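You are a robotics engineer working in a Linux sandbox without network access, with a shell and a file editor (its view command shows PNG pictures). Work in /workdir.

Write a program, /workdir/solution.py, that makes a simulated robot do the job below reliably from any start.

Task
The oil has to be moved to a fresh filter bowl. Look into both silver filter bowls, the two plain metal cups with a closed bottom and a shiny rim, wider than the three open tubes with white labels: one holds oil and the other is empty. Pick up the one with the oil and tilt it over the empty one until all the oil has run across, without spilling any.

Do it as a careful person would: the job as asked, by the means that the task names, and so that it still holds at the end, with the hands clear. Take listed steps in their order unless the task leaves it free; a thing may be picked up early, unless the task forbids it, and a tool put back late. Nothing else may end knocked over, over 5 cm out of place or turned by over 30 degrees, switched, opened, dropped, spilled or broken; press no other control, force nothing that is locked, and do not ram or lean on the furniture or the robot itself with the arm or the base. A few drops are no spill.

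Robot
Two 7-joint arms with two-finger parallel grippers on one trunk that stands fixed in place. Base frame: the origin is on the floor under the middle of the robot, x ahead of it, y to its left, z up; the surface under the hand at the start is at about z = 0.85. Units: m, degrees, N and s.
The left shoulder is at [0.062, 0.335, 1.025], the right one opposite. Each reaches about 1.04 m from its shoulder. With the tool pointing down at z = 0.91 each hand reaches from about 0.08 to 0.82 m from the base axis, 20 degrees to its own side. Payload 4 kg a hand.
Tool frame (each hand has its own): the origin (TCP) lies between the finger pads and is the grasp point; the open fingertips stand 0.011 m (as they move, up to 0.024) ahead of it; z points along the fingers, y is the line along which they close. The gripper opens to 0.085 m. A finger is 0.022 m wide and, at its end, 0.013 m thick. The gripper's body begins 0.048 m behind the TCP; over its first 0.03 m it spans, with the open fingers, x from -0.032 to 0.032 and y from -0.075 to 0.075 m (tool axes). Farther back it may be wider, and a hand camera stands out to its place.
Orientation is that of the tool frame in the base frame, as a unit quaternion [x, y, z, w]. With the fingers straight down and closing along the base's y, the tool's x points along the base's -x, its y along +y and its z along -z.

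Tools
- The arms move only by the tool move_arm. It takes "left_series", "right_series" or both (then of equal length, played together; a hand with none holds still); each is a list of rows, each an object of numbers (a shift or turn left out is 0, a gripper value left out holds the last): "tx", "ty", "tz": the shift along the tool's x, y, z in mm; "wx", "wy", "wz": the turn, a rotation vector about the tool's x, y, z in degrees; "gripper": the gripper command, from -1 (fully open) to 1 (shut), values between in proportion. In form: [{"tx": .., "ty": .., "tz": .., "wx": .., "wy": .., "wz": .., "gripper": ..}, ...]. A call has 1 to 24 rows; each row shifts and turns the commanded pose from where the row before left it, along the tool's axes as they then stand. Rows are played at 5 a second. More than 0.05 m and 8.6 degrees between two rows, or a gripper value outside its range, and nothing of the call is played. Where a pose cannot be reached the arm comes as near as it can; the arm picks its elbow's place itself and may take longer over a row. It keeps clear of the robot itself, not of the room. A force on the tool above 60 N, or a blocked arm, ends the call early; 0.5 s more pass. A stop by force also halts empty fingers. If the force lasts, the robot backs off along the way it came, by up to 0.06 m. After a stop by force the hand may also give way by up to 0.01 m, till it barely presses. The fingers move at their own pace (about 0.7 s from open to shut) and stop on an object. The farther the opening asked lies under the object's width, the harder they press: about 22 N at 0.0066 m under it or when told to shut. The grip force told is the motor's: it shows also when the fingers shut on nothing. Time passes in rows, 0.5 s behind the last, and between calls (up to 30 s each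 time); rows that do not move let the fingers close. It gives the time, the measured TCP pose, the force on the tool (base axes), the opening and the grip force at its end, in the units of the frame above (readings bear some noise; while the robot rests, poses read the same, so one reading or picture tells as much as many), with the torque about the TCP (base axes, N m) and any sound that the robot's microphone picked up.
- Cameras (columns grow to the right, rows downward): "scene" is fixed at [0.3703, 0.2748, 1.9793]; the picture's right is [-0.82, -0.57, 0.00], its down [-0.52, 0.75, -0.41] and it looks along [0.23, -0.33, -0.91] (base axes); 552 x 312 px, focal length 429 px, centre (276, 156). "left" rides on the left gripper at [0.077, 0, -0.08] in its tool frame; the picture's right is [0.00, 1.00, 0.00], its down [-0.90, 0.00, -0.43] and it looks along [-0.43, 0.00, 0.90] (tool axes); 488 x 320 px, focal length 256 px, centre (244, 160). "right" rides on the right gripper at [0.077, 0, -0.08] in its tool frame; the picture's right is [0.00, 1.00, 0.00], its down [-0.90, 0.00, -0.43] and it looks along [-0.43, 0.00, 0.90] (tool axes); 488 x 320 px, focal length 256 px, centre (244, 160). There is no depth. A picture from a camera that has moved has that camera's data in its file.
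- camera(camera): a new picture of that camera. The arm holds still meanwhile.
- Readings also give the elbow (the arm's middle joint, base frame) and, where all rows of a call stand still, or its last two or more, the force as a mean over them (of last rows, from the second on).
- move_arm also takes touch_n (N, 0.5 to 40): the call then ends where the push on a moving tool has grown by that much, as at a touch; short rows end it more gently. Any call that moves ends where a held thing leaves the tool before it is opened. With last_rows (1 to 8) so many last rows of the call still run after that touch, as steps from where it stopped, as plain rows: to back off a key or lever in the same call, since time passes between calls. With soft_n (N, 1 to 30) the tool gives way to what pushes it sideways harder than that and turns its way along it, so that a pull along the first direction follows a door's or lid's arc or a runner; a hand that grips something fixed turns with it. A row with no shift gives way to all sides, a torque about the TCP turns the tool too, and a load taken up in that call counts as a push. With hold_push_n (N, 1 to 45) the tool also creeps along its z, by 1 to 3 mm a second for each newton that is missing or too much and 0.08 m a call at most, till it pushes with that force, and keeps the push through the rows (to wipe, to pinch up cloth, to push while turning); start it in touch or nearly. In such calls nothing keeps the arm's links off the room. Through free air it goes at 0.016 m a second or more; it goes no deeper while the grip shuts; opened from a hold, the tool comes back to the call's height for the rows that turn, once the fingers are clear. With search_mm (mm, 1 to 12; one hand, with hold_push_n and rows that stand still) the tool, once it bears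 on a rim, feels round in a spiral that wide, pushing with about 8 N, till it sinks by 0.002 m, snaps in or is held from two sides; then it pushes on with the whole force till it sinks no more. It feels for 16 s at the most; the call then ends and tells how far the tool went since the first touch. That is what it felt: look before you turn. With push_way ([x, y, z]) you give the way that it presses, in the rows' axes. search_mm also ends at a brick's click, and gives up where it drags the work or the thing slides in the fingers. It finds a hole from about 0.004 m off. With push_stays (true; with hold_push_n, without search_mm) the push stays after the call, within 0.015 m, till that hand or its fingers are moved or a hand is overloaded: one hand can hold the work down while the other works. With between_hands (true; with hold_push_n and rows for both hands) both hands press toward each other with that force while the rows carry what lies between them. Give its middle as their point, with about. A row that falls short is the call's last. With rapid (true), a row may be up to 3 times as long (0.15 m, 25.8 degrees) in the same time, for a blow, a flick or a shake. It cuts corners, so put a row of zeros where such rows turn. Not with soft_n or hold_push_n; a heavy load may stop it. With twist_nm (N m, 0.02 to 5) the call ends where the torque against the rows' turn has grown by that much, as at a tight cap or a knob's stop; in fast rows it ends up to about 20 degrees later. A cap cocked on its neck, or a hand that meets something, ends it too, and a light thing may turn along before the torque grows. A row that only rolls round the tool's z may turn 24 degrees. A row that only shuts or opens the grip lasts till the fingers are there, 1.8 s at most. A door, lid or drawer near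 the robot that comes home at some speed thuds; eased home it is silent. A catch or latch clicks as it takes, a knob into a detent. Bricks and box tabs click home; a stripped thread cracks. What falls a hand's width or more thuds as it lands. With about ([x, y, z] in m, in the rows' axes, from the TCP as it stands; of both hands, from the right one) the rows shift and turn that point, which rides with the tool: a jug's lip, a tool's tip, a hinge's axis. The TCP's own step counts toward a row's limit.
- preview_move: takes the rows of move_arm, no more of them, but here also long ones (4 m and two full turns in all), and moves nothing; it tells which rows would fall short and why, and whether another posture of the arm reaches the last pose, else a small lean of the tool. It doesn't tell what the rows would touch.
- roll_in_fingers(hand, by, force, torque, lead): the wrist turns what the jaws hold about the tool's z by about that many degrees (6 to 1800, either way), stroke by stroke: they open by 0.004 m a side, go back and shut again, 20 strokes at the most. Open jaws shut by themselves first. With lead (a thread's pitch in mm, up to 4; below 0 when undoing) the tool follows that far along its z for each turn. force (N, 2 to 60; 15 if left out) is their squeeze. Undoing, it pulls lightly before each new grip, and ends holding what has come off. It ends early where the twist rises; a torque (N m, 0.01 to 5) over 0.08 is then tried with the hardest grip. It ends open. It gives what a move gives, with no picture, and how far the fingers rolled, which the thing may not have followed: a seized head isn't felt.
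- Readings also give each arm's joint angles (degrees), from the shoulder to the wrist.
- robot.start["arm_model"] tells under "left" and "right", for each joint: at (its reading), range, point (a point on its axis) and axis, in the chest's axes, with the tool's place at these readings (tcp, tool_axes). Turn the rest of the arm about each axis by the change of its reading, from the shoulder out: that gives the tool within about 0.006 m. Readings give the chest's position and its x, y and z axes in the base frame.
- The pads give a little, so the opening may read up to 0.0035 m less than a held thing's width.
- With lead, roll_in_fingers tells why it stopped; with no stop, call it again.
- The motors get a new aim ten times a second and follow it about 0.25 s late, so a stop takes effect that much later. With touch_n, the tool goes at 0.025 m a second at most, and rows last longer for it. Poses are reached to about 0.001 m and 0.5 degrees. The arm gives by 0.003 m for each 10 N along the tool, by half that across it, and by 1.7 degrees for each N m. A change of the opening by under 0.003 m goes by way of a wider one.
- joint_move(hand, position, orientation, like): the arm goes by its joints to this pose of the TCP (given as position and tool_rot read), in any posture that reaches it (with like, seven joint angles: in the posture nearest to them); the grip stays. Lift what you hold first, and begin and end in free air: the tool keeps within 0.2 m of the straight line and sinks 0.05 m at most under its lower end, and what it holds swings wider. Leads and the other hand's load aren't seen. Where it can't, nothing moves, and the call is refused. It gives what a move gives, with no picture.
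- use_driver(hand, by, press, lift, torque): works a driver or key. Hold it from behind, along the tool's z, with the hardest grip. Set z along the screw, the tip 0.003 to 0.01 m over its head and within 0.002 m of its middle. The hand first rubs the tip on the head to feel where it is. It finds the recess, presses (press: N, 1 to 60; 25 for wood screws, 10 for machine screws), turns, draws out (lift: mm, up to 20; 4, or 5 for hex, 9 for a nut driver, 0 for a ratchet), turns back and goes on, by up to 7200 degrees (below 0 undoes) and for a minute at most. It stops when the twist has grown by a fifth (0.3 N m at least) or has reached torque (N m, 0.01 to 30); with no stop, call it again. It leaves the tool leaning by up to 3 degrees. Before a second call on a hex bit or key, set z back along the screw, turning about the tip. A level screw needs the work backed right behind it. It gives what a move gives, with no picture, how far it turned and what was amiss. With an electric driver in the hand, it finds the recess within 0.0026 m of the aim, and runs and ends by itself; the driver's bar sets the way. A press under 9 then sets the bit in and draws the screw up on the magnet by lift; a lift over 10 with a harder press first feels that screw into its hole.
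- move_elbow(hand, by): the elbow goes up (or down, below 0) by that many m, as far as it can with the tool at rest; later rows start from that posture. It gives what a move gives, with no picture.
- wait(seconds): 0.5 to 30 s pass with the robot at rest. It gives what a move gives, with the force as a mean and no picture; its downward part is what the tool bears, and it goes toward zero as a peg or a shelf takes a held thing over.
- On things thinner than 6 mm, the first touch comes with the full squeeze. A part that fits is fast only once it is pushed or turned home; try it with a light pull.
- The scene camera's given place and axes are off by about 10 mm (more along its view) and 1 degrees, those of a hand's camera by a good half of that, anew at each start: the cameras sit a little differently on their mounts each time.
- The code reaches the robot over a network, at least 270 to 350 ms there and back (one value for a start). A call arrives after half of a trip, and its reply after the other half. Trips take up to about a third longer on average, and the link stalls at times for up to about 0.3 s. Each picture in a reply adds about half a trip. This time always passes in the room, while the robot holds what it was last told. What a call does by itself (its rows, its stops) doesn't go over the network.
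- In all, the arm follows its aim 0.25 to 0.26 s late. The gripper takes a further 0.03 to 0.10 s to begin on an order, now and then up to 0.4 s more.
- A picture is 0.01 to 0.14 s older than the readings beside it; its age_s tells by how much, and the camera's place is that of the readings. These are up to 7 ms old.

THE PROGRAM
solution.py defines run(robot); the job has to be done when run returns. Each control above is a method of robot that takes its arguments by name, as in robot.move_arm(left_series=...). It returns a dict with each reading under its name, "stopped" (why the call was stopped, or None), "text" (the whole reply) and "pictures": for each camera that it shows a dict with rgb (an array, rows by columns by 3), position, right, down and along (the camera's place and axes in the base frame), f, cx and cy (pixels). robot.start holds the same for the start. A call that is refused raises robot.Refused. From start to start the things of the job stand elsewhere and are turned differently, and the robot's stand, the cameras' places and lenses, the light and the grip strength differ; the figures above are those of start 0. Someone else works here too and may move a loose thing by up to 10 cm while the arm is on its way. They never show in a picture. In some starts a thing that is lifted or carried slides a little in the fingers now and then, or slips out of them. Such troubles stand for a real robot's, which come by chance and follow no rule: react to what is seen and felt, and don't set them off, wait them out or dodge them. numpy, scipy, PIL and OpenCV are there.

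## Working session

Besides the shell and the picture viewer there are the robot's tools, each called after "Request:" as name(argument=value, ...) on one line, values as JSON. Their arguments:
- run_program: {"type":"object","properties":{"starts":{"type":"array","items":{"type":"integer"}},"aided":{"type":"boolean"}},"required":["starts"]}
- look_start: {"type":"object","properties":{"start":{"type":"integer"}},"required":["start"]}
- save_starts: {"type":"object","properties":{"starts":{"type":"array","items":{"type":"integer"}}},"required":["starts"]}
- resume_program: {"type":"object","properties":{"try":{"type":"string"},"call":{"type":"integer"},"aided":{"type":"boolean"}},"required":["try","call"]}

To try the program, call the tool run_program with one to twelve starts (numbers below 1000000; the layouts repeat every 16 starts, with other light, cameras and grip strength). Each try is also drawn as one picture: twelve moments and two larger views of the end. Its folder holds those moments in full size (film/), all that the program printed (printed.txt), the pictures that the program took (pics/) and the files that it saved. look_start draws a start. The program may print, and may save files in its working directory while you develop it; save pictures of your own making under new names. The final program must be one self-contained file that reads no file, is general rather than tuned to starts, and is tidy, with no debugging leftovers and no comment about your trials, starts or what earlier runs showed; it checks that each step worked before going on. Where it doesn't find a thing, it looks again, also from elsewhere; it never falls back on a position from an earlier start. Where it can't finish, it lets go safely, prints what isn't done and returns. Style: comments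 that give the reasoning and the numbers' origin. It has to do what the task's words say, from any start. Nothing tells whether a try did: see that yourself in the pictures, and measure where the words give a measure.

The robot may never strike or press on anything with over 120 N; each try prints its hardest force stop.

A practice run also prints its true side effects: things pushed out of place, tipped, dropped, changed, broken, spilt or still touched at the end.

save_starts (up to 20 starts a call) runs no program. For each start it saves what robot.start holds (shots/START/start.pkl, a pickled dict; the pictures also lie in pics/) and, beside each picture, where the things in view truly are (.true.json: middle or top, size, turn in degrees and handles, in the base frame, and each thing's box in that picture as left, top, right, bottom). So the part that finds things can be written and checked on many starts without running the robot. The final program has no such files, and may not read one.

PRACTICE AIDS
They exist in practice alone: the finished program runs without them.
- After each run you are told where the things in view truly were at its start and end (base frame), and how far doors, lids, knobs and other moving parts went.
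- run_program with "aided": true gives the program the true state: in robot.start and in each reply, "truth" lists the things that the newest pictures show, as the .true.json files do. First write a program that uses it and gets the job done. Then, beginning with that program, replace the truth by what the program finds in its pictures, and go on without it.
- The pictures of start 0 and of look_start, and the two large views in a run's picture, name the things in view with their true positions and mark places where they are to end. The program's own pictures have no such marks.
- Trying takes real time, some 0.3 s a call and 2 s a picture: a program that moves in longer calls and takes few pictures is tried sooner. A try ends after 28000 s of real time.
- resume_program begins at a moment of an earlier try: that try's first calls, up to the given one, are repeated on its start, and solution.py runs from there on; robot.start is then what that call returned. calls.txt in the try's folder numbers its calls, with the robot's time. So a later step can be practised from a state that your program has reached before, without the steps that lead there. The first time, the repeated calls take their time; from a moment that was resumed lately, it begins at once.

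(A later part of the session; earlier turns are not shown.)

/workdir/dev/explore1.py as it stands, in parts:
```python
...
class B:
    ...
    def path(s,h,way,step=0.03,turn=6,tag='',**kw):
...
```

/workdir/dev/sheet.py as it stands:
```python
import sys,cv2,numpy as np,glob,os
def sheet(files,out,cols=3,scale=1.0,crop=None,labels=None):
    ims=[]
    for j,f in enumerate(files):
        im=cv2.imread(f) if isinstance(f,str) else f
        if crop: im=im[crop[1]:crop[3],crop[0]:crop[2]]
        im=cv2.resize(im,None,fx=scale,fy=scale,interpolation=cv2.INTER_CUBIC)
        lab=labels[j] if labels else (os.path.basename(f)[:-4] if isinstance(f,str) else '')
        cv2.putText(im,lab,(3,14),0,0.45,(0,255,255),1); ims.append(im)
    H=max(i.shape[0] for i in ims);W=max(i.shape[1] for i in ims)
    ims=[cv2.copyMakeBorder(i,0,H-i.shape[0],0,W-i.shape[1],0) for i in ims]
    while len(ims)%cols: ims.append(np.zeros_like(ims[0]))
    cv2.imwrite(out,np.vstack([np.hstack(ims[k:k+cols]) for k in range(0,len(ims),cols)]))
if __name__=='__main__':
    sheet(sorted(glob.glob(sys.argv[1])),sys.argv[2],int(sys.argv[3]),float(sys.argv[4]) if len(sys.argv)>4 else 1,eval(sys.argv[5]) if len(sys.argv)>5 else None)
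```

View /workdir/dev/a.png

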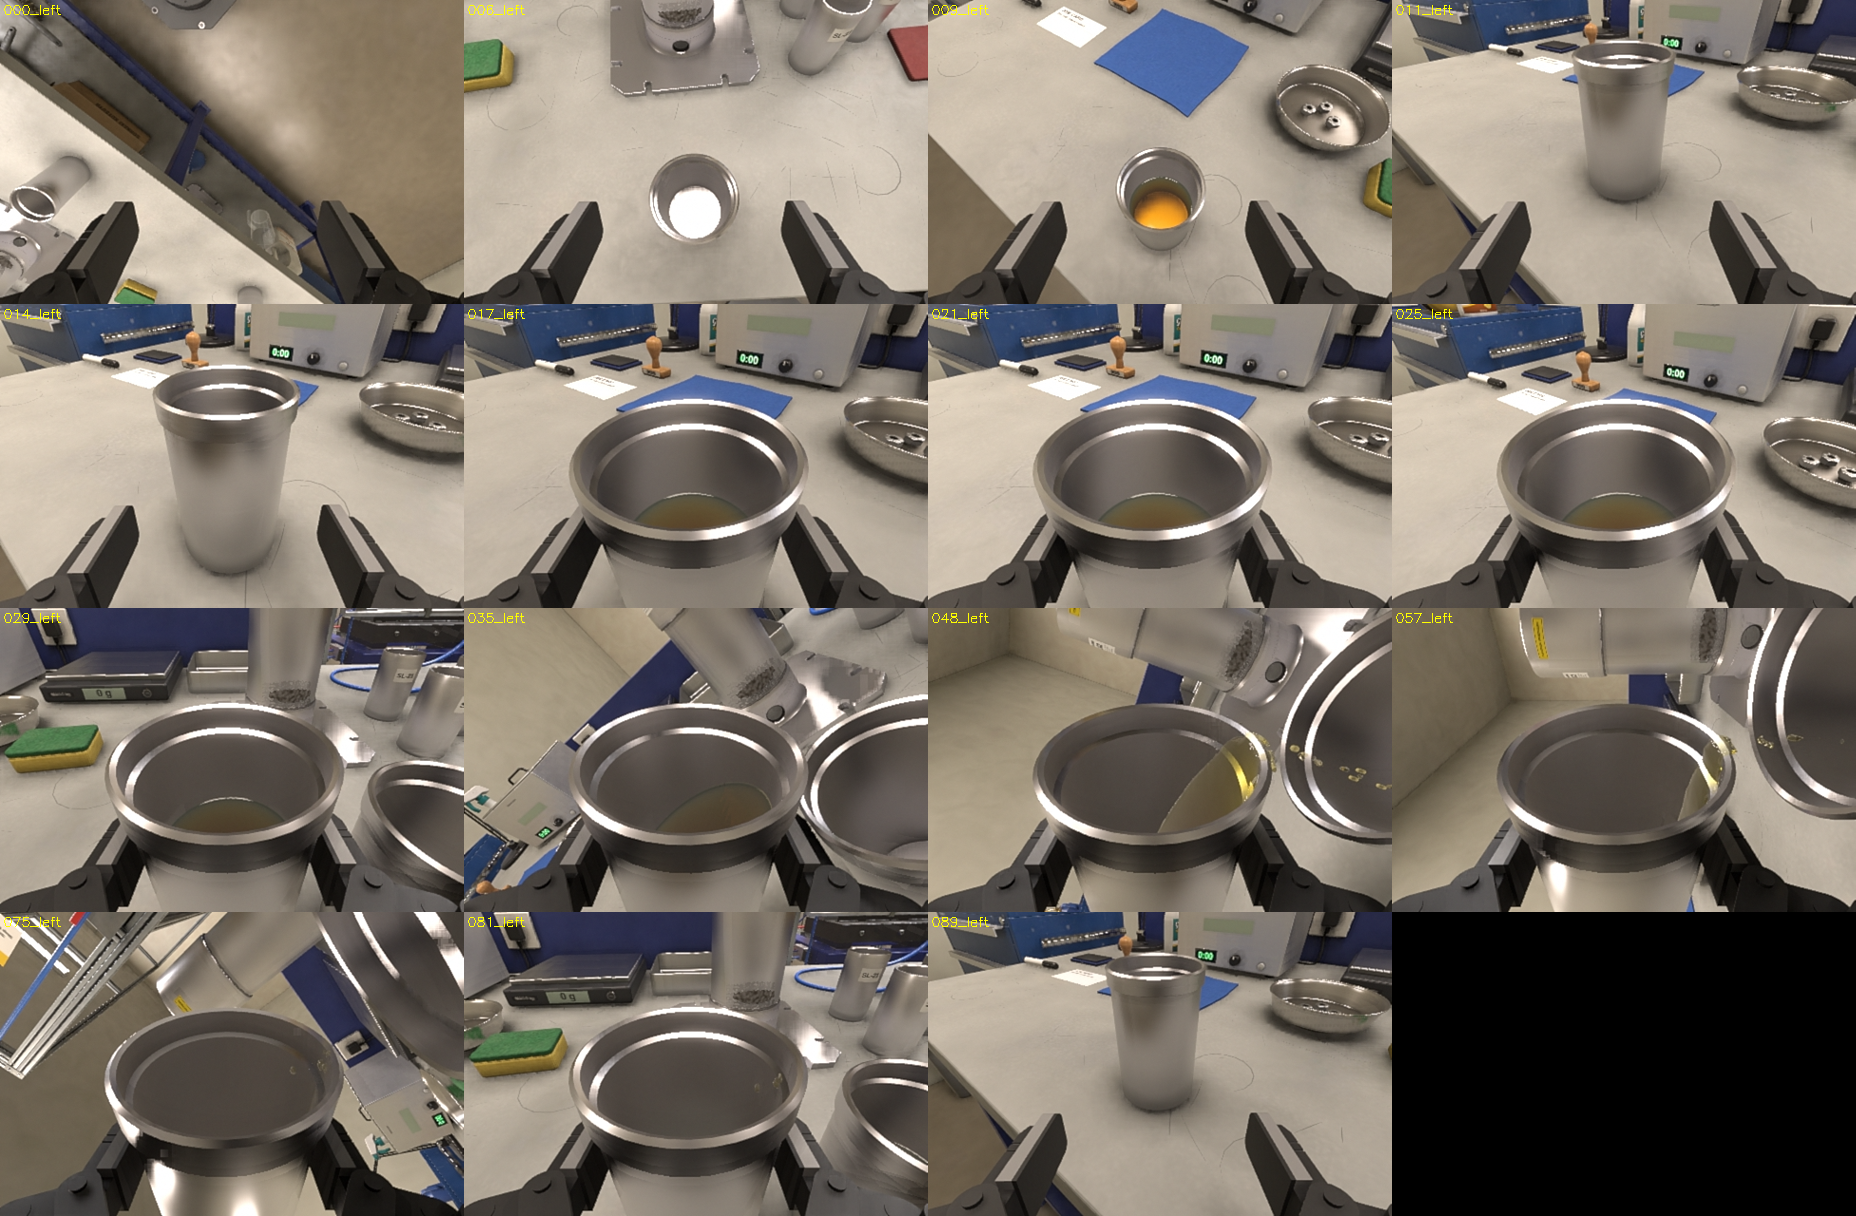

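View /workdir/dev/b.png

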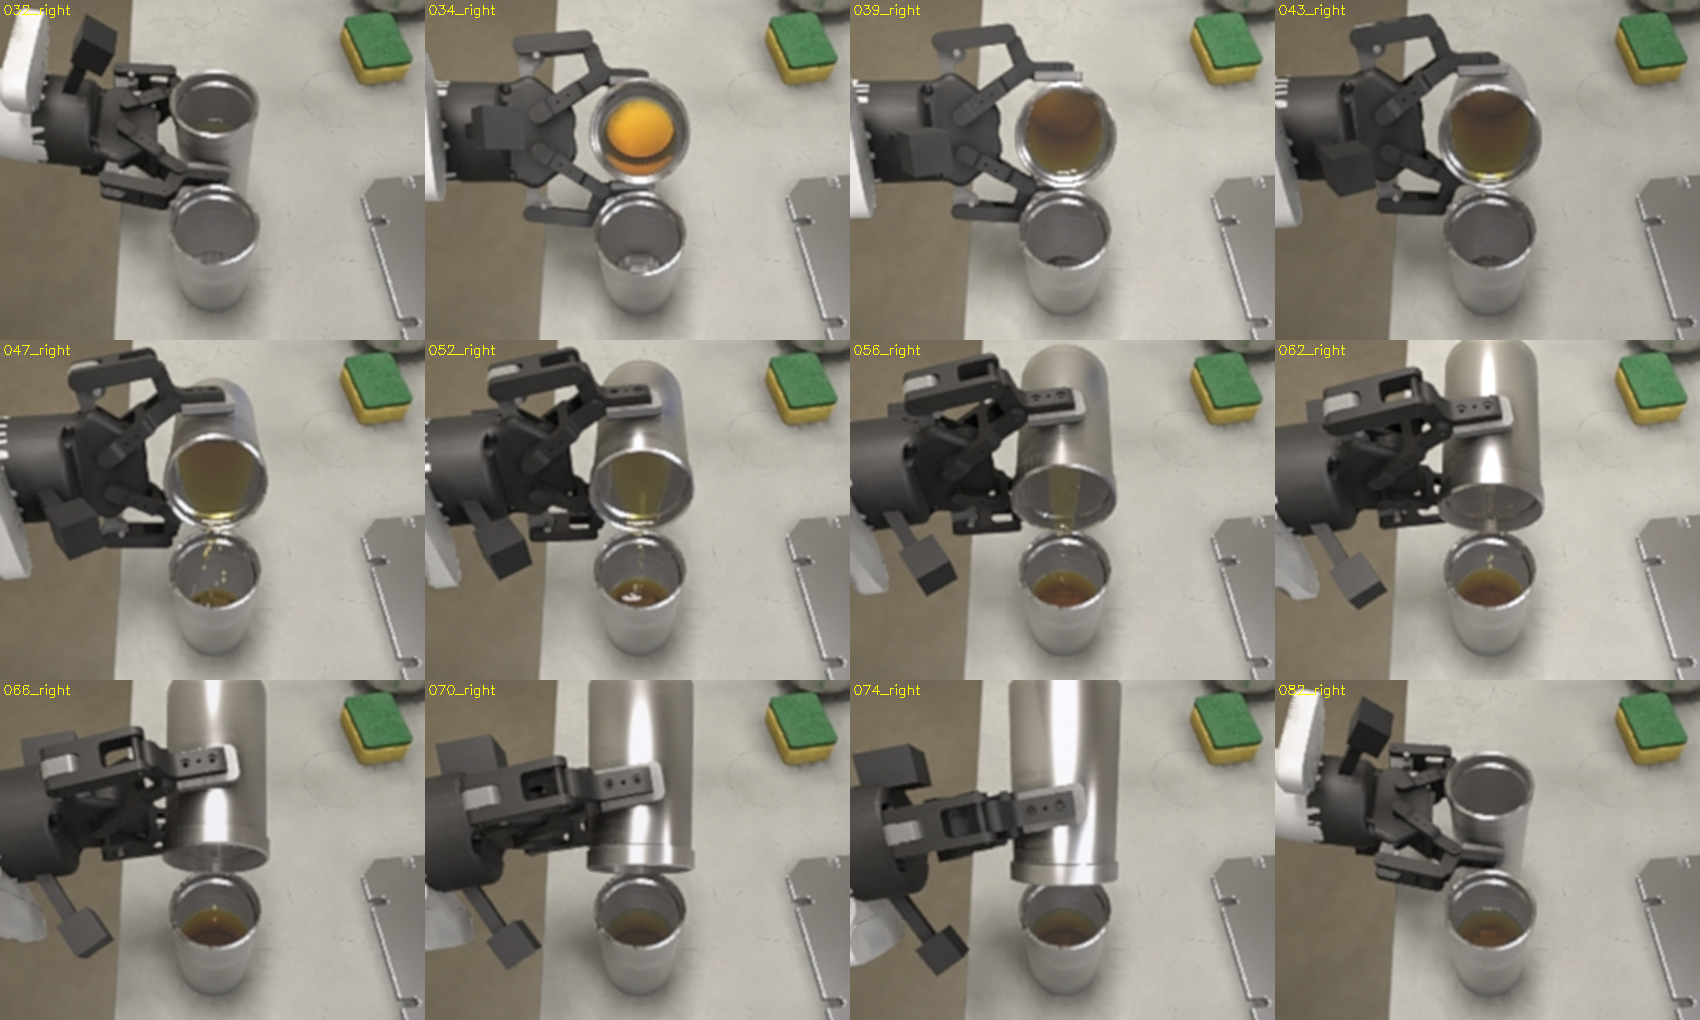

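```bash
cd /workdir; python3 - <<'E'
import sys; sys.path.insert(0,'dev')
from sheet import *
import pickle
P='runs/002_start0/pics/'
r=lambda n,c,s:cv2.resize(cv2.imread(P+n+'.png')[c[1]:c[3],c[0]:c[2]],None,fx=s,fy=s,interpolation=cv2.INTER_CUBIC)
sheet([r('075_left',(100,80,400,280),2.6),r('009_left',(170,140,320,275),4),r('006_left',(0,190,244,320),3.2),r('014_left',(130,40,360,200),3.3)],'dev/a.png',2)
L=pickle.load(open('runs/002_start0/log.pkl','rb'))
for t,x in L:
    if t=='w1': print(x['text']); print(x.keys()); break
E
```

```text
time_s: 38.5
left_position: [0.9057, 0.2352, 0.9544]
left_tool_rot: [0.765, -0.046, 0.642, 0.038]
left_ft_force: [-0.8, 0.1, -4.5]
left_mean force: [0.13, -0.02, -4.17]
left_moment: [0.03, -0.01, -0.01]
left_gripper_width: 0.0722
left_grasp_force: 21.7
left_joint angles: [0.9, 57.4, -9.0, 84.8, -0.4, -41.9, 8.0]
left_elbow: [0.4158, 0.3306, 1.2513]
right_position: [0.284, -0.3777, 1.2723]
right_tool_rot: [0.0, 1.0, -0.001, 0.002]
right_ft_force: [-1.1, -0.9, -0.2]
right_mean force: [-0.02, -0.13, 0.03]
right_moment: [-0.03, -0.03, -0.02]
right_gripper_width: 0.0851
right_grasp_force: 0.1
right_joint angles: [50.8, -13.5, 42.0, 72.1, 10.3, 117.4, 175.2]
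right_elbow: [0.0084, -0.4084, 1.433]
chest position: [-0.0001, -0.0001, 1.0247]
chest axes: [[1.0, 0.0, -0.0001], [0.0, 1.0, 0.0], [0.0001, 0.0, 1.0]]
dict_keys(['stopped', 'text', 'time_s', 'left_position', 'left_tool_rot', 'left_ft_force', 'left_mean force', 'left_moment', 'left_gripper_width', 'left_grasp_force', 'left_joint angles', 'left_elbow', 'right_position', 'right_tool_rot', 'right_ft_force', 'right_mean force', 'right_moment', 'right_gripper_width', 'right_grasp_force', 'right_joint angles', 'right_elbow', 'chest position', 'chest axes', 'truth', 'pictures'])
```

View /workdir/dev/a.png

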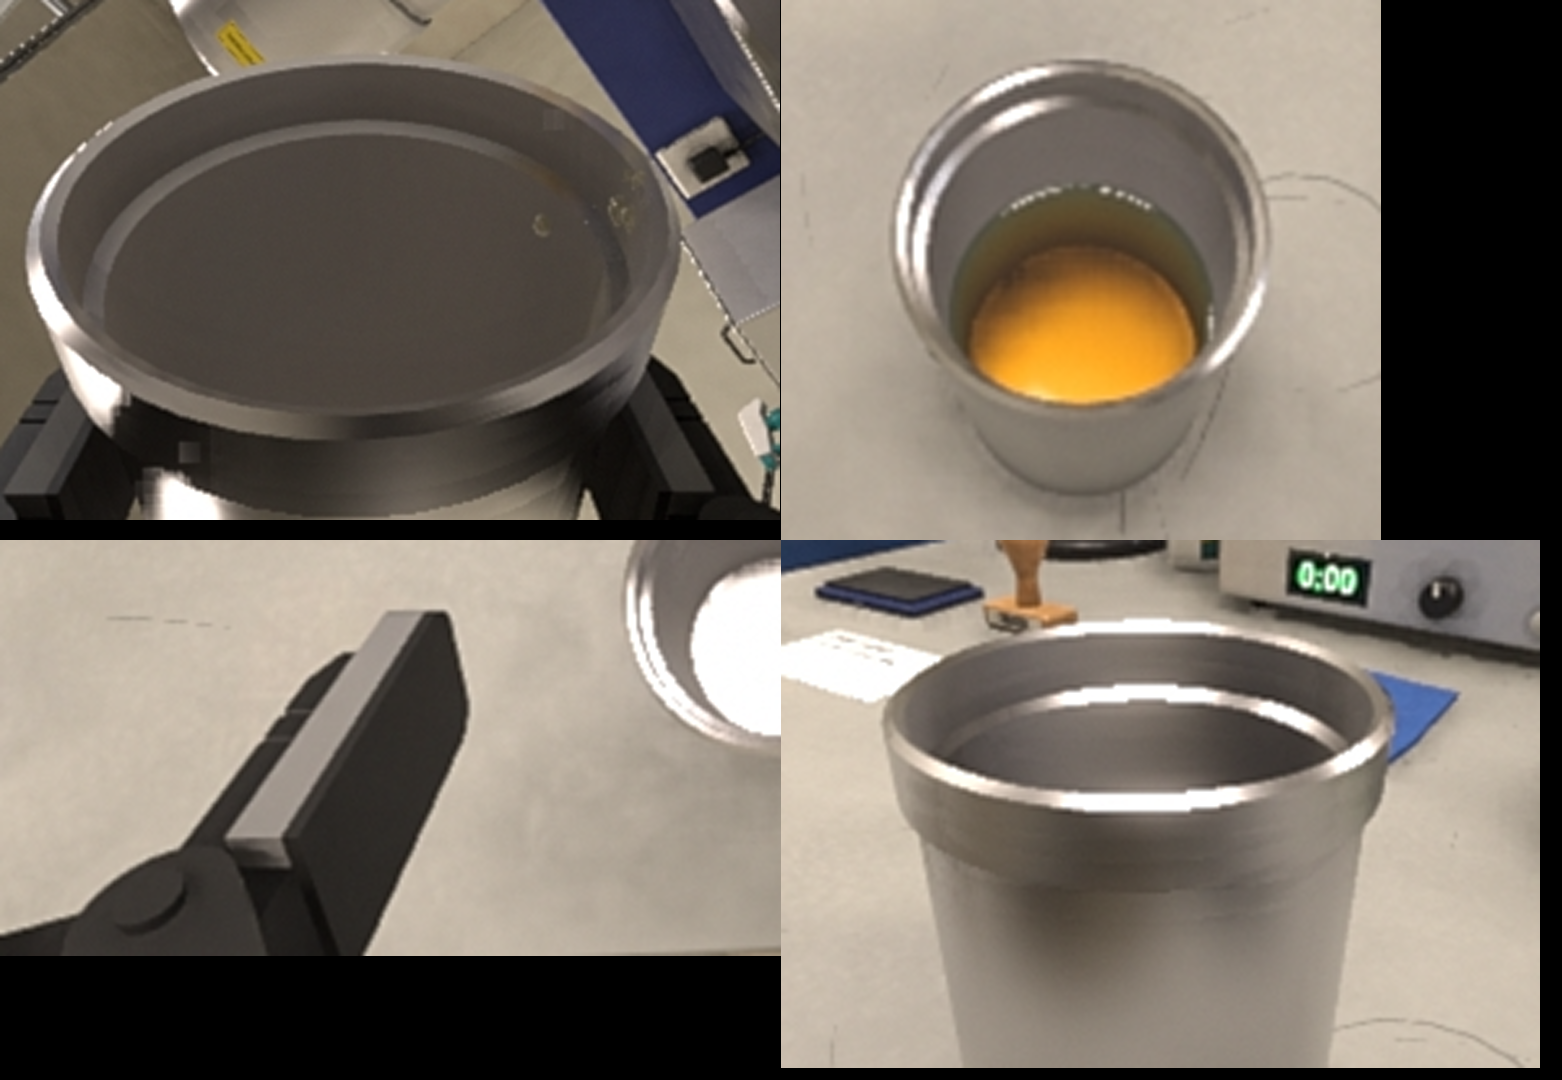

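Request:
save_starts(starts=[16,17,18,19,20,21,22,23,24,25,26,27,28,29,30,31,32,33,34,35])

```text
shots/16: start.pkl, pics/000_scene.true.json, pics/000_right.true.json, pics/000_left.true.json
shots/17: start.pkl, pics/000_scene.true.json, pics/000_right.true.json, pics/000_left.true.json
shots/18: start.pkl, pics/000_scene.true.json, pics/000_right.true.json, pics/000_left.true.json
shots/19: start.pkl, pics/000_scene.true.json, pics/000_right.true.json, pics/000_left.true.json
shots/20: start.pkl, pics/000_scene.true.json, pics/000_right.true.json, pics/000_left.true.json
shots/21: start.pkl, pics/000_scene.true.json, pics/000_right.true.json, pics/000_left.true.json
shots/22: start.pkl, pics/000_scene.true.json, pics/000_right.true.json, pics/000_left.true.json
shots/23: start.pkl, pics/000_scene.true.json, pics/000_right.true.json, pics/000_left.true.json
shots/24: start.pkl, pics/000_scene.true.json, pics/000_right.true.json, pics/000_left.true.json
shots/25: start.pkl, pics/000_scene.true.json, pics/000_right.true.json, pics/000_left.true.json
shots/26: start.pkl, pics/000_scene.true.json, pics/000_right.true.json, pics/000_left.true.json
shots/27: start.pkl, pics/000_scene.true.json, pics/000_right.true.json, pics/000_left.true.json
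shots/28: start.pkl, pics/000_scene.true.json, pics/000_right.true.json, pics/000_left.true.json
shots/29: start.pkl, pics/000_scene.true.json, pics/000_right.true.json, pics/000_left.true.json
shots/30: start.pkl, pics/000_scene.true.json, pics/000_right.true.json, pics/000_left.true.json
shots/31: start.pkl, pics/000_scene.true.json, pics/000_right.true.json, pics/000_left.true.json
shots/32: start.pkl, pics/000_scene.true.json, pics/000_right.true.json, pics/000_left.true.json
shots/33: start.pkl, pics/000_scene.true.json, pics/000_right.true.json, pics/000_left.true.json
shots/34: start.pkl, pics/000_scene.true.json, pics/000_right.true.json, pics/000_left.true.json
shots/35: start.pkl, pics/000_scene.true.json, pics/000_right.true.json, pics/000_left.true.json
```

Request:
save_starts(starts=[36,37,38,39,40,41,42,43,44,45,46,47,48,49,50,51,52,53,54,55])

```text
shots/36: start.pkl, pics/000_scene.true.json, pics/000_right.true.json, pics/000_left.true.json
shots/37: start.pkl, pics/000_scene.true.json, pics/000_right.true.json, pics/000_left.true.json
shots/38: start.pkl, pics/000_scene.true.json, pics/000_right.true.json, pics/000_left.true.json
shots/39: start.pkl, pics/000_scene.true.json, pics/000_right.true.json, pics/000_left.true.json
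shots/40: start.pkl, pics/000_scene.true.json, pics/000_right.true.json, pics/000_left.true.json
shots/41: start.pkl, pics/000_scene.true.json, pics/000_right.true.json, pics/000_left.true.json
shots/42: start.pkl, pics/000_scene.true.json, pics/000_right.true.json, pics/000_left.true.json
shots/43: start.pkl, pics/000_scene.true.json, pics/000_right.true.json, pics/000_left.true.json
shots/44: start.pkl, pics/000_scene.true.json, pics/000_right.true.json, pics/000_left.true.json
shots/45: start.pkl, pics/000_scene.true.json, pics/000_right.true.json, pics/000_left.true.json
shots/46: start.pkl, pics/000_scene.true.json, pics/000_right.true.json, pics/000_left.true.json
shots/47: start.pkl, pics/000_scene.true.json, pics/000_right.true.json, pics/000_left.true.json
shots/48: start.pkl, pics/000_scene.true.json, pics/000_right.true.json, pics/000_left.true.json
shots/49: start.pkl, pics/000_scene.true.json, pics/000_right.true.json, pics/000_left.true.json
shots/50: start.pkl, pics/000_scene.true.json, pics/000_right.true.json, pics/000_left.true.json
shots/51: start.pkl, pics/000_scene.true.json, pics/000_right.true.json, pics/000_left.true.json
shots/52: start.pkl, pics/000_scene.true.json, pics/000_right.true.json, pics/000_left.true.json
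shots/53: start.pkl, pics/000_scene.true.json, pics/000_right.true.json, pics/000_left.true.json
shots/54: start.pkl, pics/000_scene.true.json, pics/000_right.true.json, pics/000_left.true.json
shots/55: start.pkl, pics/000_scene.true.json, pics/000_right.true.json, pics/000_left.true.json
```

Request:
save_starts(starts=[56,57,58,59,60,61,62,63,64,65,66,67,68,69,70,71,72,73,74,75])

```text
shots/56: start.pkl, pics/000_scene.true.json, pics/000_right.true.json, pics/000_left.true.json
shots/57: start.pkl, pics/000_scene.true.json, pics/000_right.true.json, pics/000_left.true.json
shots/58: start.pkl, pics/000_scene.true.json, pics/000_right.true.json, pics/000_left.true.json
shots/59: start.pkl, pics/000_scene.true.json, pics/000_right.true.json, pics/000_left.true.json
shots/60: start.pkl, pics/000_scene.true.json, pics/000_right.true.json, pics/000_left.true.json
shots/61: start.pkl, pics/000_scene.true.json, pics/000_right.true.json, pics/000_left.true.json
shots/62: start.pkl, pics/000_scene.true.json, pics/000_right.true.json, pics/000_left.true.json
shots/63: start.pkl, pics/000_scene.true.json, pics/000_right.true.json, pics/000_left.true.json
shots/64: start.pkl, pics/000_scene.true.json, pics/000_right.true.json, pics/000_left.true.json
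shots/65: start.pkl, pics/000_scene.true.json, pics/000_right.true.json, pics/000_left.true.json
shots/66: start.pkl, pics/000_scene.true.json, pics/000_right.true.json, pics/000_left.true.json
shots/67: start.pkl, pics/000_scene.true.json, pics/000_right.true.json, pics/000_left.true.json
shots/68: start.pkl, pics/000_scene.true.json, pics/000_right.true.json, pics/000_left.true.json
shots/69: start.pkl, pics/000_scene.true.json, pics/000_right.true.json, pics/000_left.true.json
shots/70: start.pkl, pics/000_scene.true.json, pics/000_right.true.json, pics/000_left.true.json
shots/71: start.pkl, pics/000_scene.true.json, pics/000_right.true.json, pics/000_left.true.json
shots/72: start.pkl, pics/000_scene.true.json, pics/000_right.true.json, pics/000_left.true.json
shots/73: start.pkl, pics/000_scene.true.json, pics/000_right.true.json, pics/000_left.true.json
shots/74: start.pkl, pics/000_scene.true.json, pics/000_right.true.json, pics/000_left.true.json
shots/75: start.pkl, pics/000_scene.true.json, pics/000_right.true.json, pics/000_left.true.json
```

Request:
save_starts(starts=[76,77,78,79,80,81,82,83,84,85,86,87,88,89,90,91,92,93,94,95])

```text
shots/76: start.pkl, pics/000_scene.true.json, pics/000_right.true.json, pics/000_left.true.json
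shots/77: start.pkl, pics/000_scene.true.json, pics/000_right.true.json, pics/000_left.true.json
shots/78: start.pkl, pics/000_scene.true.json, pics/000_right.true.json, pics/000_left.true.json
shots/79: start.pkl, pics/000_scene.true.json, pics/000_right.true.json, pics/000_left.true.json
shots/80: start.pkl, pics/000_scene.true.json, pics/000_right.true.json, pics/000_left.true.json
shots/81: start.pkl, pics/000_scene.true.json, pics/000_right.true.json, pics/000_left.true.json
shots/82: start.pkl, pics/000_scene.true.json, pics/000_right.true.json, pics/000_left.true.json
shots/83: start.pkl, pics/000_scene.true.json, pics/000_right.true.json, pics/000_left.true.json
shots/84: start.pkl, pics/000_scene.true.json, pics/000_right.true.json, pics/000_left.true.json
shots/85: start.pkl, pics/000_scene.true.json, pics/000_right.true.json, pics/000_left.true.json
shots/86: start.pkl, pics/000_scene.true.json, pics/000_right.true.json, pics/000_left.true.json
shots/87: start.pkl, pics/000_scene.true.json, pics/000_right.true.json, pics/000_left.true.json
shots/88: start.pkl, pics/000_scene.true.json, pics/000_right.true.json, pics/000_left.true.json
shots/89: start.pkl, pics/000_scene.true.json, pics/000_right.true.json, pics/000_left.true.json
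shots/90: start.pkl, pics/000_scene.true.json, pics/000_right.true.json, pics/000_left.true.json
shots/91: start.pkl, pics/000_scene.true.json, pics/000_right.true.json, pics/000_left.true.json
shots/92: start.pkl, pics/000_scene.true.json, pics/000_right.true.json, pics/000_left.true.json
shots/93: start.pkl, pics/000_scene.true.json, pics/000_right.true.json, pics/000_left.true.json
shots/94: start.pkl, pics/000_scene.true.json, pics/000_right.true.json, pics/000_left.true.json
shots/95: start.pkl, pics/000_scene.true.json, pics/000_right.true.json, pics/000_left.true.json
```

```bash
cd /workdir; cat > dev/vis.py <<'E'
import numpy as np, cv2
from scipy import ndimage
UP=np.array([0,0,1.])
class View:
    def __init__(s,pic,shift=None):
        s.rgb=np.asarray(pic['rgb']); s.A=np.array([pic['right'],pic['down'],pic['along']],float)
        s.o=np.array(pic['position'],float)
        if shift is not None: s.o=s.o+shift@s.A
        s.f=pic['f']; s.c=np.array([pic['cx'],pic['cy']])-0.5; s.cache={}
    def project(s,P):
        q=(P-s.o)@s.A.T
        return s.f*q[...,:2]/np.maximum(q[...,2:],1e-3)+s.c
    def edges(s,blur,k):
        if (blur,k) not in s.cache:
            g=np.log(s.rgb.astype(np.float32)+30)
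            g=cv2.GaussianBlur(g,(0,0),blur)
            gx=cv2.Sobel(g,cv2.CV_32F,1,0)/8*blur; gy=cv2.Sobel(g,cv2.CV_32F,0,1)/8*blur
            a=(gx*gx).mean(2);b=(gy*gy).mean(2);c=(gx*gy).mean(2)
            m=np.sqrt(a+b)+1e-9
            w=1/(m*(m+k))
            s.cache[blur,k]=np.dstack([(a-b)*w,2*c*w,np.ones_like(a)])
        return s.cache[blur,k]
    def sample(s,im,uv):
        sh=uv.shape[:-1]; uv=uv.reshape(-1,2).astype(np.float32); n=len(uv); pad=-n%1024
        uv=np.pad(uv,((0,pad),(0,0))).reshape(-1,1024,2)
        return cv2.remap(im,uv,None,cv2.INTER_LINEAR).reshape(n+pad,-1)[:n].reshape(*sh,-1)
    def support(s,P,T,blur=1.0,k=0.03):
        uv=s.project(P); d=s.project(P+1e-3*T)-uv
        e=s.sample(s.edges(blur,k),uv)
        n=(d*d).sum(-1)+1e-12
        return -(e[...,0]*(d[...,0]**2-d[...,1]**2)+e[...,1]*2*d[...,0]*d[...,1])/n, e[...,2]
def ring(n):
    a=np.arange(n)*2*np.pi/n
    return np.c_[np.cos(a),np.sin(a),0*a],np.c_[-np.sin(a),np.cos(a),0*a]
E
cat > dev/scene_t.py <<'E'
import sys,pickle,json,time; sys.path.insert(0,'dev')
from vis import *
from sheet import sheet
def cands(v,z=0.97,r=0.035,blur=0.9,k=0.03,N=12):
    xs=np.arange(0.2,1.15,0.003); ys=np.arange(-0.7,0.7,0.003)
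    G=np.stack(np.meshgrid(xs,ys,[z],indexing='ij'),-1)[:,:,0]
    uv=v.project(G); ok=(uv>0).all(-1)&(uv[...,0]<v.rgb.shape[1])&(uv[...,1]<v.rgb.shape[0])
    U,T=ring(32); S=np.zeros(G.shape[:2])
    S[ok]=v.support(G[ok][:,None]+r*U,T,blur,k)[0].mean(-1)
    pk=(S==ndimage.maximum_filter(S,11))&(S>0.1)
    o=np.argsort(-S[pk])[:N]
    return G[pk][o],S[pk][o]
if __name__=='__main__':
  out=[]
  for i in range(96):
    s=pickle.load(open(f'shots/{i}/start.pkl','rb')); v=View(s['pictures']['scene'])
    T=np.array([t['centre'] for t in json.load(open(f'shots/{i}/pics/000_scene.true.json'))['things'][:2]])
    t0=time.time(); C,S=cands(v); t0=time.time()-t0
    d=np.linalg.norm(C[:,None,:2]-T[None,:,:2],axis=-1)
    rk=[int(np.argmax(d[:,j]<0.05)) if d[:,j].min()<0.05 else -1 for j in range(2)]
    fs=S[d.min(1)>0.05]
    if rk not in([0,1],[1,0]) or i<4: print(i,rk,S[rk].round(2),d[rk,[0,1]].round(3),fs[:3].round(2),round(t0,1))
    out.append((C,S,T))
  pickle.dump(out,open('dev/c.pkl','wb'))
E
python3 dev/scene_t.py
```

```text
0 [0, 1] [0.6  0.58] [0.019 0.03 ] [0.47 0.43 0.4 ] 4.0
1 [1, 0] [0.56 0.6 ] [0.005 0.007] [0.42 0.39 0.33] 1.6
2 [0, 1] [0.78 0.5 ] [0.026 0.025] [0.43 0.42 0.34] 1.0
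3 [0, 1] [0.61 0.6 ] [0.01  0.009] [0.38 0.37 0.35] 0.9
23 [0, 2] [0.6  0.54] [0.014 0.014] [0.41 0.4  0.38] 1.9
26 [0, 2] [0.6  0.53] [0.012 0.005] [0.38 0.38 0.32] 0.8
38 [2, 1] [0.52 0.58] [0.036 0.04 ] [0.6  0.45 0.42] 2.7
39 [0, 2] [0.61 0.57] [0.023 0.012] [0.4  0.39 0.39] 1.8
41 [0, 2] [0.64 0.51] [0.013 0.013] [0.53 0.49 0.4 ] 3.1
43 [0, 2] [0.71 0.57] [0.02  0.024] [0.44 0.43 0.43] 1.0
50 [0, 3] [0.6  0.47] [0.014 0.047] [0.5  0.39 0.32] 1.8
76 [0, 2] [0.53 0.45] [0.022 0.031] [0.37 0.36 0.34] 0.6
95 [0, 6] [0.61 0.35] [0.033 0.016] [0.44 0.43 0.42] 3.1
```

```bash
cd /workdir; cat > dev/scene_v.py <<'E'
import sys,pickle,json,time; sys.path.insert(0,'dev')
from vis import *
from sheet import sheet
out=pickle.load(open('dev/c.pkl','rb'))
ims=[];lab=[]
for i in [95,50,76,38,41,23,26,39,15,31]:
    s=pickle.load(open(f'shots/{i}/start.pkl','rb')); v=View(s['pictures']['scene']); C,S,T=out[i]
    for c,sc in list(zip(C,S))[:8]:
        u=v.project(c); h=32
        im=cv2.getRectSubPix(v.rgb[:,:,::-1].copy(),(2*h,2*h),tuple(u))
        tr=np.linalg.norm(T[:,:2]-c[:2],axis=1).min()<0.05
        ims.append(im); lab.append(f"{i} {sc:.2f} {'T' if tr else ''}")
sheet(ims,'dev/a.png',16,1.8,labels=lab)
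E
python3 dev/scene_v.py
```

```text
(no output)
```

View /workdir/dev/a.png

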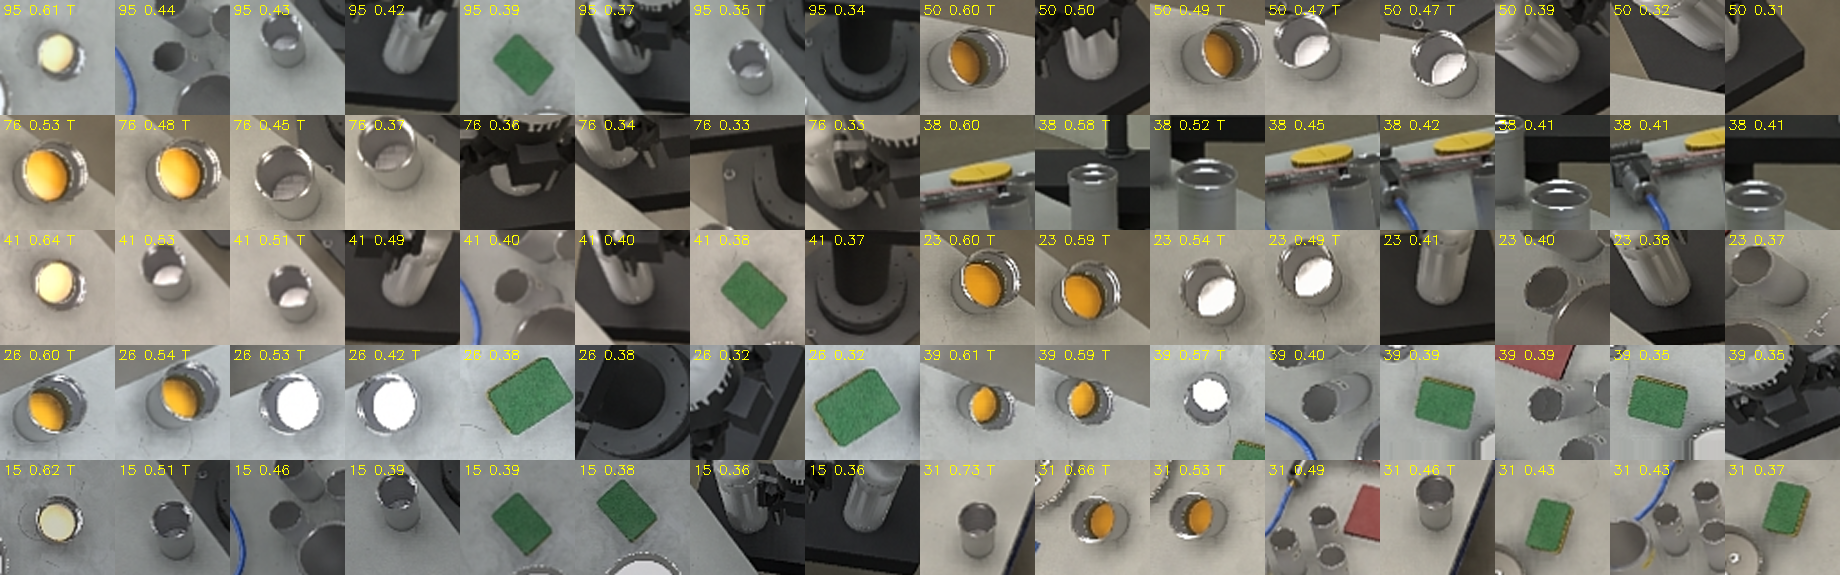

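```bash
cd /workdir; python3 - <<'E'
import sys,pickle,json; sys.path.insert(0,'dev')
from vis import *
from sheet import sheet
ims=[];lab=[]
for i in range(96):
    s=pickle.load(open(f'shots/{i}/start.pkl','rb')); p=s['pictures']['scene']
    T=json.load(open(f'shots/{i}/pics/000_scene.true.json'))['things']
    if p['along'][2]>-0.88 or p['position'][2]<1.75 or len(T)!=2 or any('box' not in t for t in T):
        print(i,p['position'],p['along'],p['f'],len(T)); ims.append(p['rgb'][:,:,::-1].copy()); lab.append(str(i))
    s0=pickle.load(open(f'shots/{i%16}/start.pkl','rb')); T0=json.load(open(f'shots/{i%16}/pics/000_scene.true.json'))['things']
    if T0[0]['centre']!=T[0]['centre']: print('differs',i,T0[0]['centre'],T[0]['centre'])
sheet(ims[:9],'dev/a.png',3,1,labels=lab)
E
```

```text
differs 29 [0.702, 0.047, 0.91] [0.702, 0.048, 0.91]
38 [1.7524 0.1151 1.3782] [-0.9636 -0.0609 -0.2603] 428.6 2
differs 45 [0.702, 0.047, 0.91] [0.702, 0.048, 0.91]
differs 47 [0.933, 0.193, 0.91] [0.933, 0.192, 0.91]
51 [ 0.809  -0.0783  1.8813] [-0.383  -0.0332 -0.9231] 297.1 3
differs 63 [0.933, 0.193, 0.91] [0.933, 0.192, 0.91]
67 [0.647  0.0439 1.916 ] [-0.1684 -0.1928 -0.9667] 331.9 3
differs 77 [0.702, 0.047, 0.91] [0.702, 0.048, 0.91]
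differs 79 [0.933, 0.193, 0.91] [0.933, 0.192, 0.91]
differs 89 [0.918, 0.182, 0.91] [0.919, 0.182, 0.91]
```

View /workdir/dev/a.png

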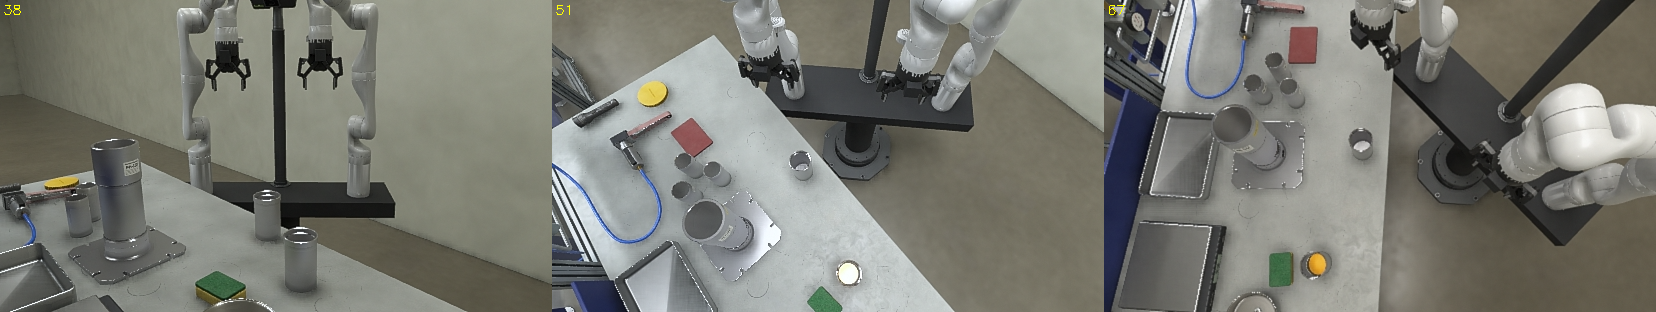

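```bash
cd /workdir; cat > dev/finger_t.py <<'E'
import sys,pickle,json,time; sys.path.insert(0,'dev')
from vis import *
from kin import Rot
from sheet import sheet
def climb(score,x,spread,rounds=8,n=160):
    rng=np.random.default_rng(0); x=np.array(x,float); C=np.diag(np.array(spread,float)**2)
    for _ in range(rounds):
        X=rng.multivariate_normal(x,C,n); X[0]=x
        s=score(X); E=X[np.argsort(-s)[:n//8]]
        C=0.25*C+0.75*(E-x).T@(E-x)/len(E); x=E.mean(0)
    return x,score(x[None])[0]
def pad(w,g):
    x1,x0,z1,z0,t,r,ch=g
    P=[];T=[]
    for s in(-1,1):
        for a,b,n in [((x1,w+r,z1),(x1,w+t,z1),6),((x1,w+t,z0),(x1,w+t,z1),10),((x1,w+r,z0),(x1,w+r,z1),10),((x1,w+r,z0),(x1,w+t,z0),6),((x0+ch,w,z1),(x1-ch,w,z1),8),((x0,w,z0+.012),(x0,w,z1-ch),8)]:
            a=np.array(a)*[1,s,1];b=np.array(b)*[1,s,1]
            P+=[a+(b-a)*(i+.5)/n for i in range(n)];T+=[(b-a)/np.linalg.norm(b-a)]*n
    return np.array(P),np.array(T)
G=np.array([0.011,-0.011,0.011,-0.0265,0.0075,0.0015,0.002])
def setup(s,h):
    v=View(s['pictures'][h]); p=np.array(s[h+'_position']); R=Rot.from_quat(s[h+'_tool_rot']).as_matrix()
    return v,p,R,s[h+'_gripper_width']/2
def moved(v,P,X):
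    d=P-v.o
    return P-(X[:,None,:3]@v.A)-np.cross((X[:,3:]@v.A)[:,None],d)
def calib(v,p,R,w,g):
    P,T=pad(w,g);P=P@R.T+p;T=T@R.T
    a=np.arange(-0.012,0.0121,0.0012);X=np.stack(np.meshgrid(a,a,a[::2],[0],[0],[0]),-1).reshape(-1,6)
    sc=v.support(moved(v,P,X),T,2.0,0.05)[0].mean(-1)
    f=lambda X:v.support(moved(v,P,X),T,1.0,0.08)[0].mean(-1)-0.002*((X[:,3:]/0.007)**2).sum(1)
    return climb(f,X[sc.argmax()],[.001,.001,.002,.005,.005,.005],12)
if __name__=='__main__':
  D=[setup(pickle.load(open(f'shots/{i}/start.pkl','rb')),h) for i in range(24) for h in('left','right')]
  np.set_printoptions(precision=2,suppress=True,linewidth=160)
  g=G
  for it in range(3):
    res=[calib(*d,g) for d in D]; X=np.array([r[0] for r in res]); S=np.array([r[1] for r in res])
    print('mean',X.mean(0)*1000,'sd',X.std(0)*1000,'score',S.min(),S.mean())
    def f(GG):
        o=[]
        for gg in GG:
            t=0
            for (v,p,R,w),x in list(zip(D,X))[::3]:
                P,T=pad(w,np.r_[gg,0.002]);t+=v.support(moved(v,P@R.T+p,x[None]),T@R.T,1.0,0.08)[0].mean()
            o.append(t)
        return np.array(o)
    g=np.r_[climb(f,g[:6],[.0005]*6,5,48)[0],0.002]; print(g*1000)
  ims=[]
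  for (v,p,R,w),x in list(zip(D,X))[:6]:
    P,T=pad(w,g); uv=v.project(moved(v,P@R.T+p,x[None]))[0]
    im=cv2.resize(v.rgb[:,:,::-1],None,fx=2,fy=2,interpolation=cv2.INTER_CUBIC)
    for u in uv: cv2.circle(im,tuple(np.round(u*2+.5).astype(int)),1,(0,0,255),-1)
    ims.append(im[370:,80:900])
  sheet(ims,'dev/a.png',2)
E
time python3 dev/finger_t.py
```

```text
mean [ 0.8   0.27  1.07  4.95 -0.68  0.75] sd [3.54 3.96 5.72 5.17 3.77 5.03] score 0.3941262789603698 0.4812214407289614
[ 10.61 -10.17  10.82 -25.97   7.25   2.19   2.  ]
mean [ 0.82  1.06  0.45 13.16 -0.66  1.54] sd [3.47 3.94 5.99 7.04 3.37 5.15] score 0.46030806917490535 0.5664785246908745
[ 10.1   -9.95  10.65 -25.38   7.61   2.59   2.  ]
mean [ 0.72  0.72  0.45  9.58 -0.14  0.62] sd [3.51 3.63 6.04 4.45 3.21 5.49] score 0.4806508260988512 0.605750565792024
[  9.93  -9.85  10.52 -25.16   7.73   2.79   2.  ]
real	0m51.220s
user	0m45.337s
sys	0m6.512s
```

View /workdir/dev/a.png

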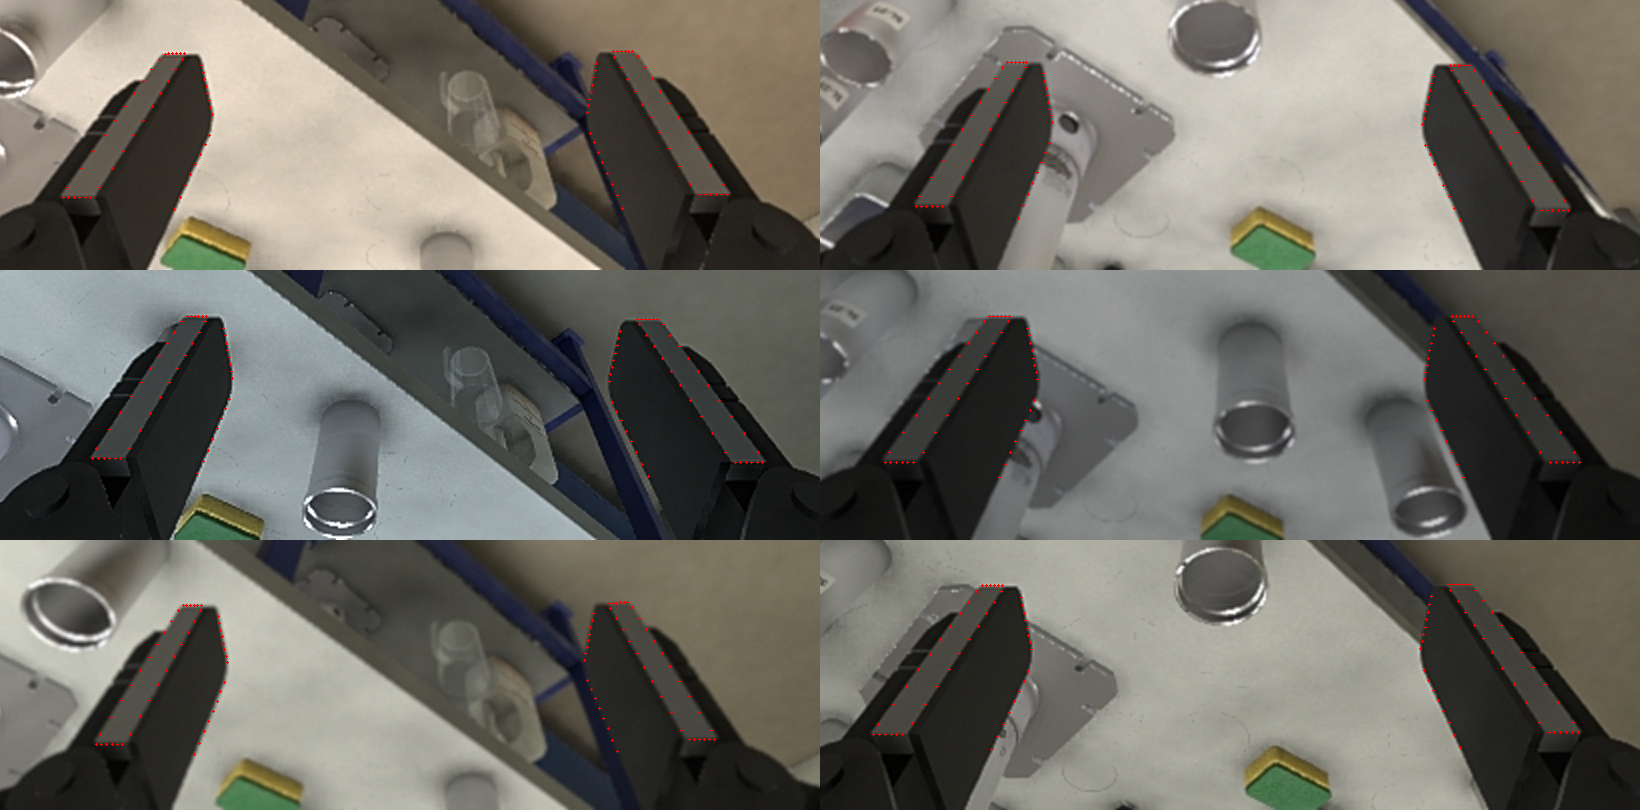

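```bash
cd /workdir; cat > dev/geo_t.py <<'E'
import sys,pickle,json,time; sys.path.insert(0,'dev')
from finger_t import *
np.set_printoptions(precision=2,suppress=True,linewidth=160)
def calib4(v,p,R,w,g):
    P,T=pad(0.0425,g);P=P@R.T+p;T=T@R.T
    a=np.arange(-0.012,0.0121,0.0015);X=np.stack(np.meshgrid(a,a,np.arange(-.018,.0181,.003),[0],[0],[0]),-1).reshape(-1,6)
    sc=v.support(moved(v,P,X),T,2.0,0.05)[0].mean(-1)
    f=lambda X:v.support(moved(v,P,X),T,1.0,0.08)[0].mean(-1)
    return climb(f,X[sc.argmax()],[.001,.001,.002,0,0,.005],8)
D=[setup(pickle.load(open(f'shots/{i}/start.pkl','rb')),h) for i in range(96) for h in('left','right')]
g=np.array([10.5,-10.2,10.8,-25.8,7.4,2.4,2])/1000
for it in range(2):
    res=[calib4(*d,g) for d in D]; X=np.array([r[0] for r in res]); S=np.array([r[1] for r in res])
    print('mean',X.mean(0)*1000,'sd',X.std(0)*1000,'max',abs(X).max(0)*1000,'score',np.sort(S)[:5],S.mean())
    X=X-X.mean(0)*[0,1,1,0,0,0]
    def f(GG):
        o=[]
        for gg in GG:
            t=0; P,T=pad(0.0425,np.r_[gg,0.002])
            for (v,p,R,w),x in list(zip(D,X))[::5]:
                t+=v.support(moved(v,P@R.T+p,x[None]),T@R.T,1.0,0.08)[0].mean()
            o.append(t)
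        return np.array(o)
    g=np.r_[climb(f,g[:6],[.0005]*6,6,48)[0],0.002]; print(g*1000)
E
time python3 dev/geo_t.py
```

```text
mean [ 0.21 -0.42 -0.49 -0.    0.    1.09] sd [3.65 3.57 6.45 0.   0.   7.59] max [11.06 12.65 18.39  0.    0.   32.44] score [0.47 0.47 0.49 0.49 0.49] 0.5615485168358247
[  9.53 -10.26  10.39 -24.87   7.67   2.66   2.  ]
mean [ 0.18 -0.03 -0.13  0.    0.    0.58] sd [3.65 3.54 6.45 0.   0.   6.99] max [11.05 11.66 19.14  0.    0.   25.68] score [0.49 0.52 0.54 0.54 0.55] 0.6126703831329999
[  9.33 -10.41  10.46 -24.64   7.76   2.79   2.  ]
real	1m23.432s
user	1m8.737s
sys	0m16.468s
```

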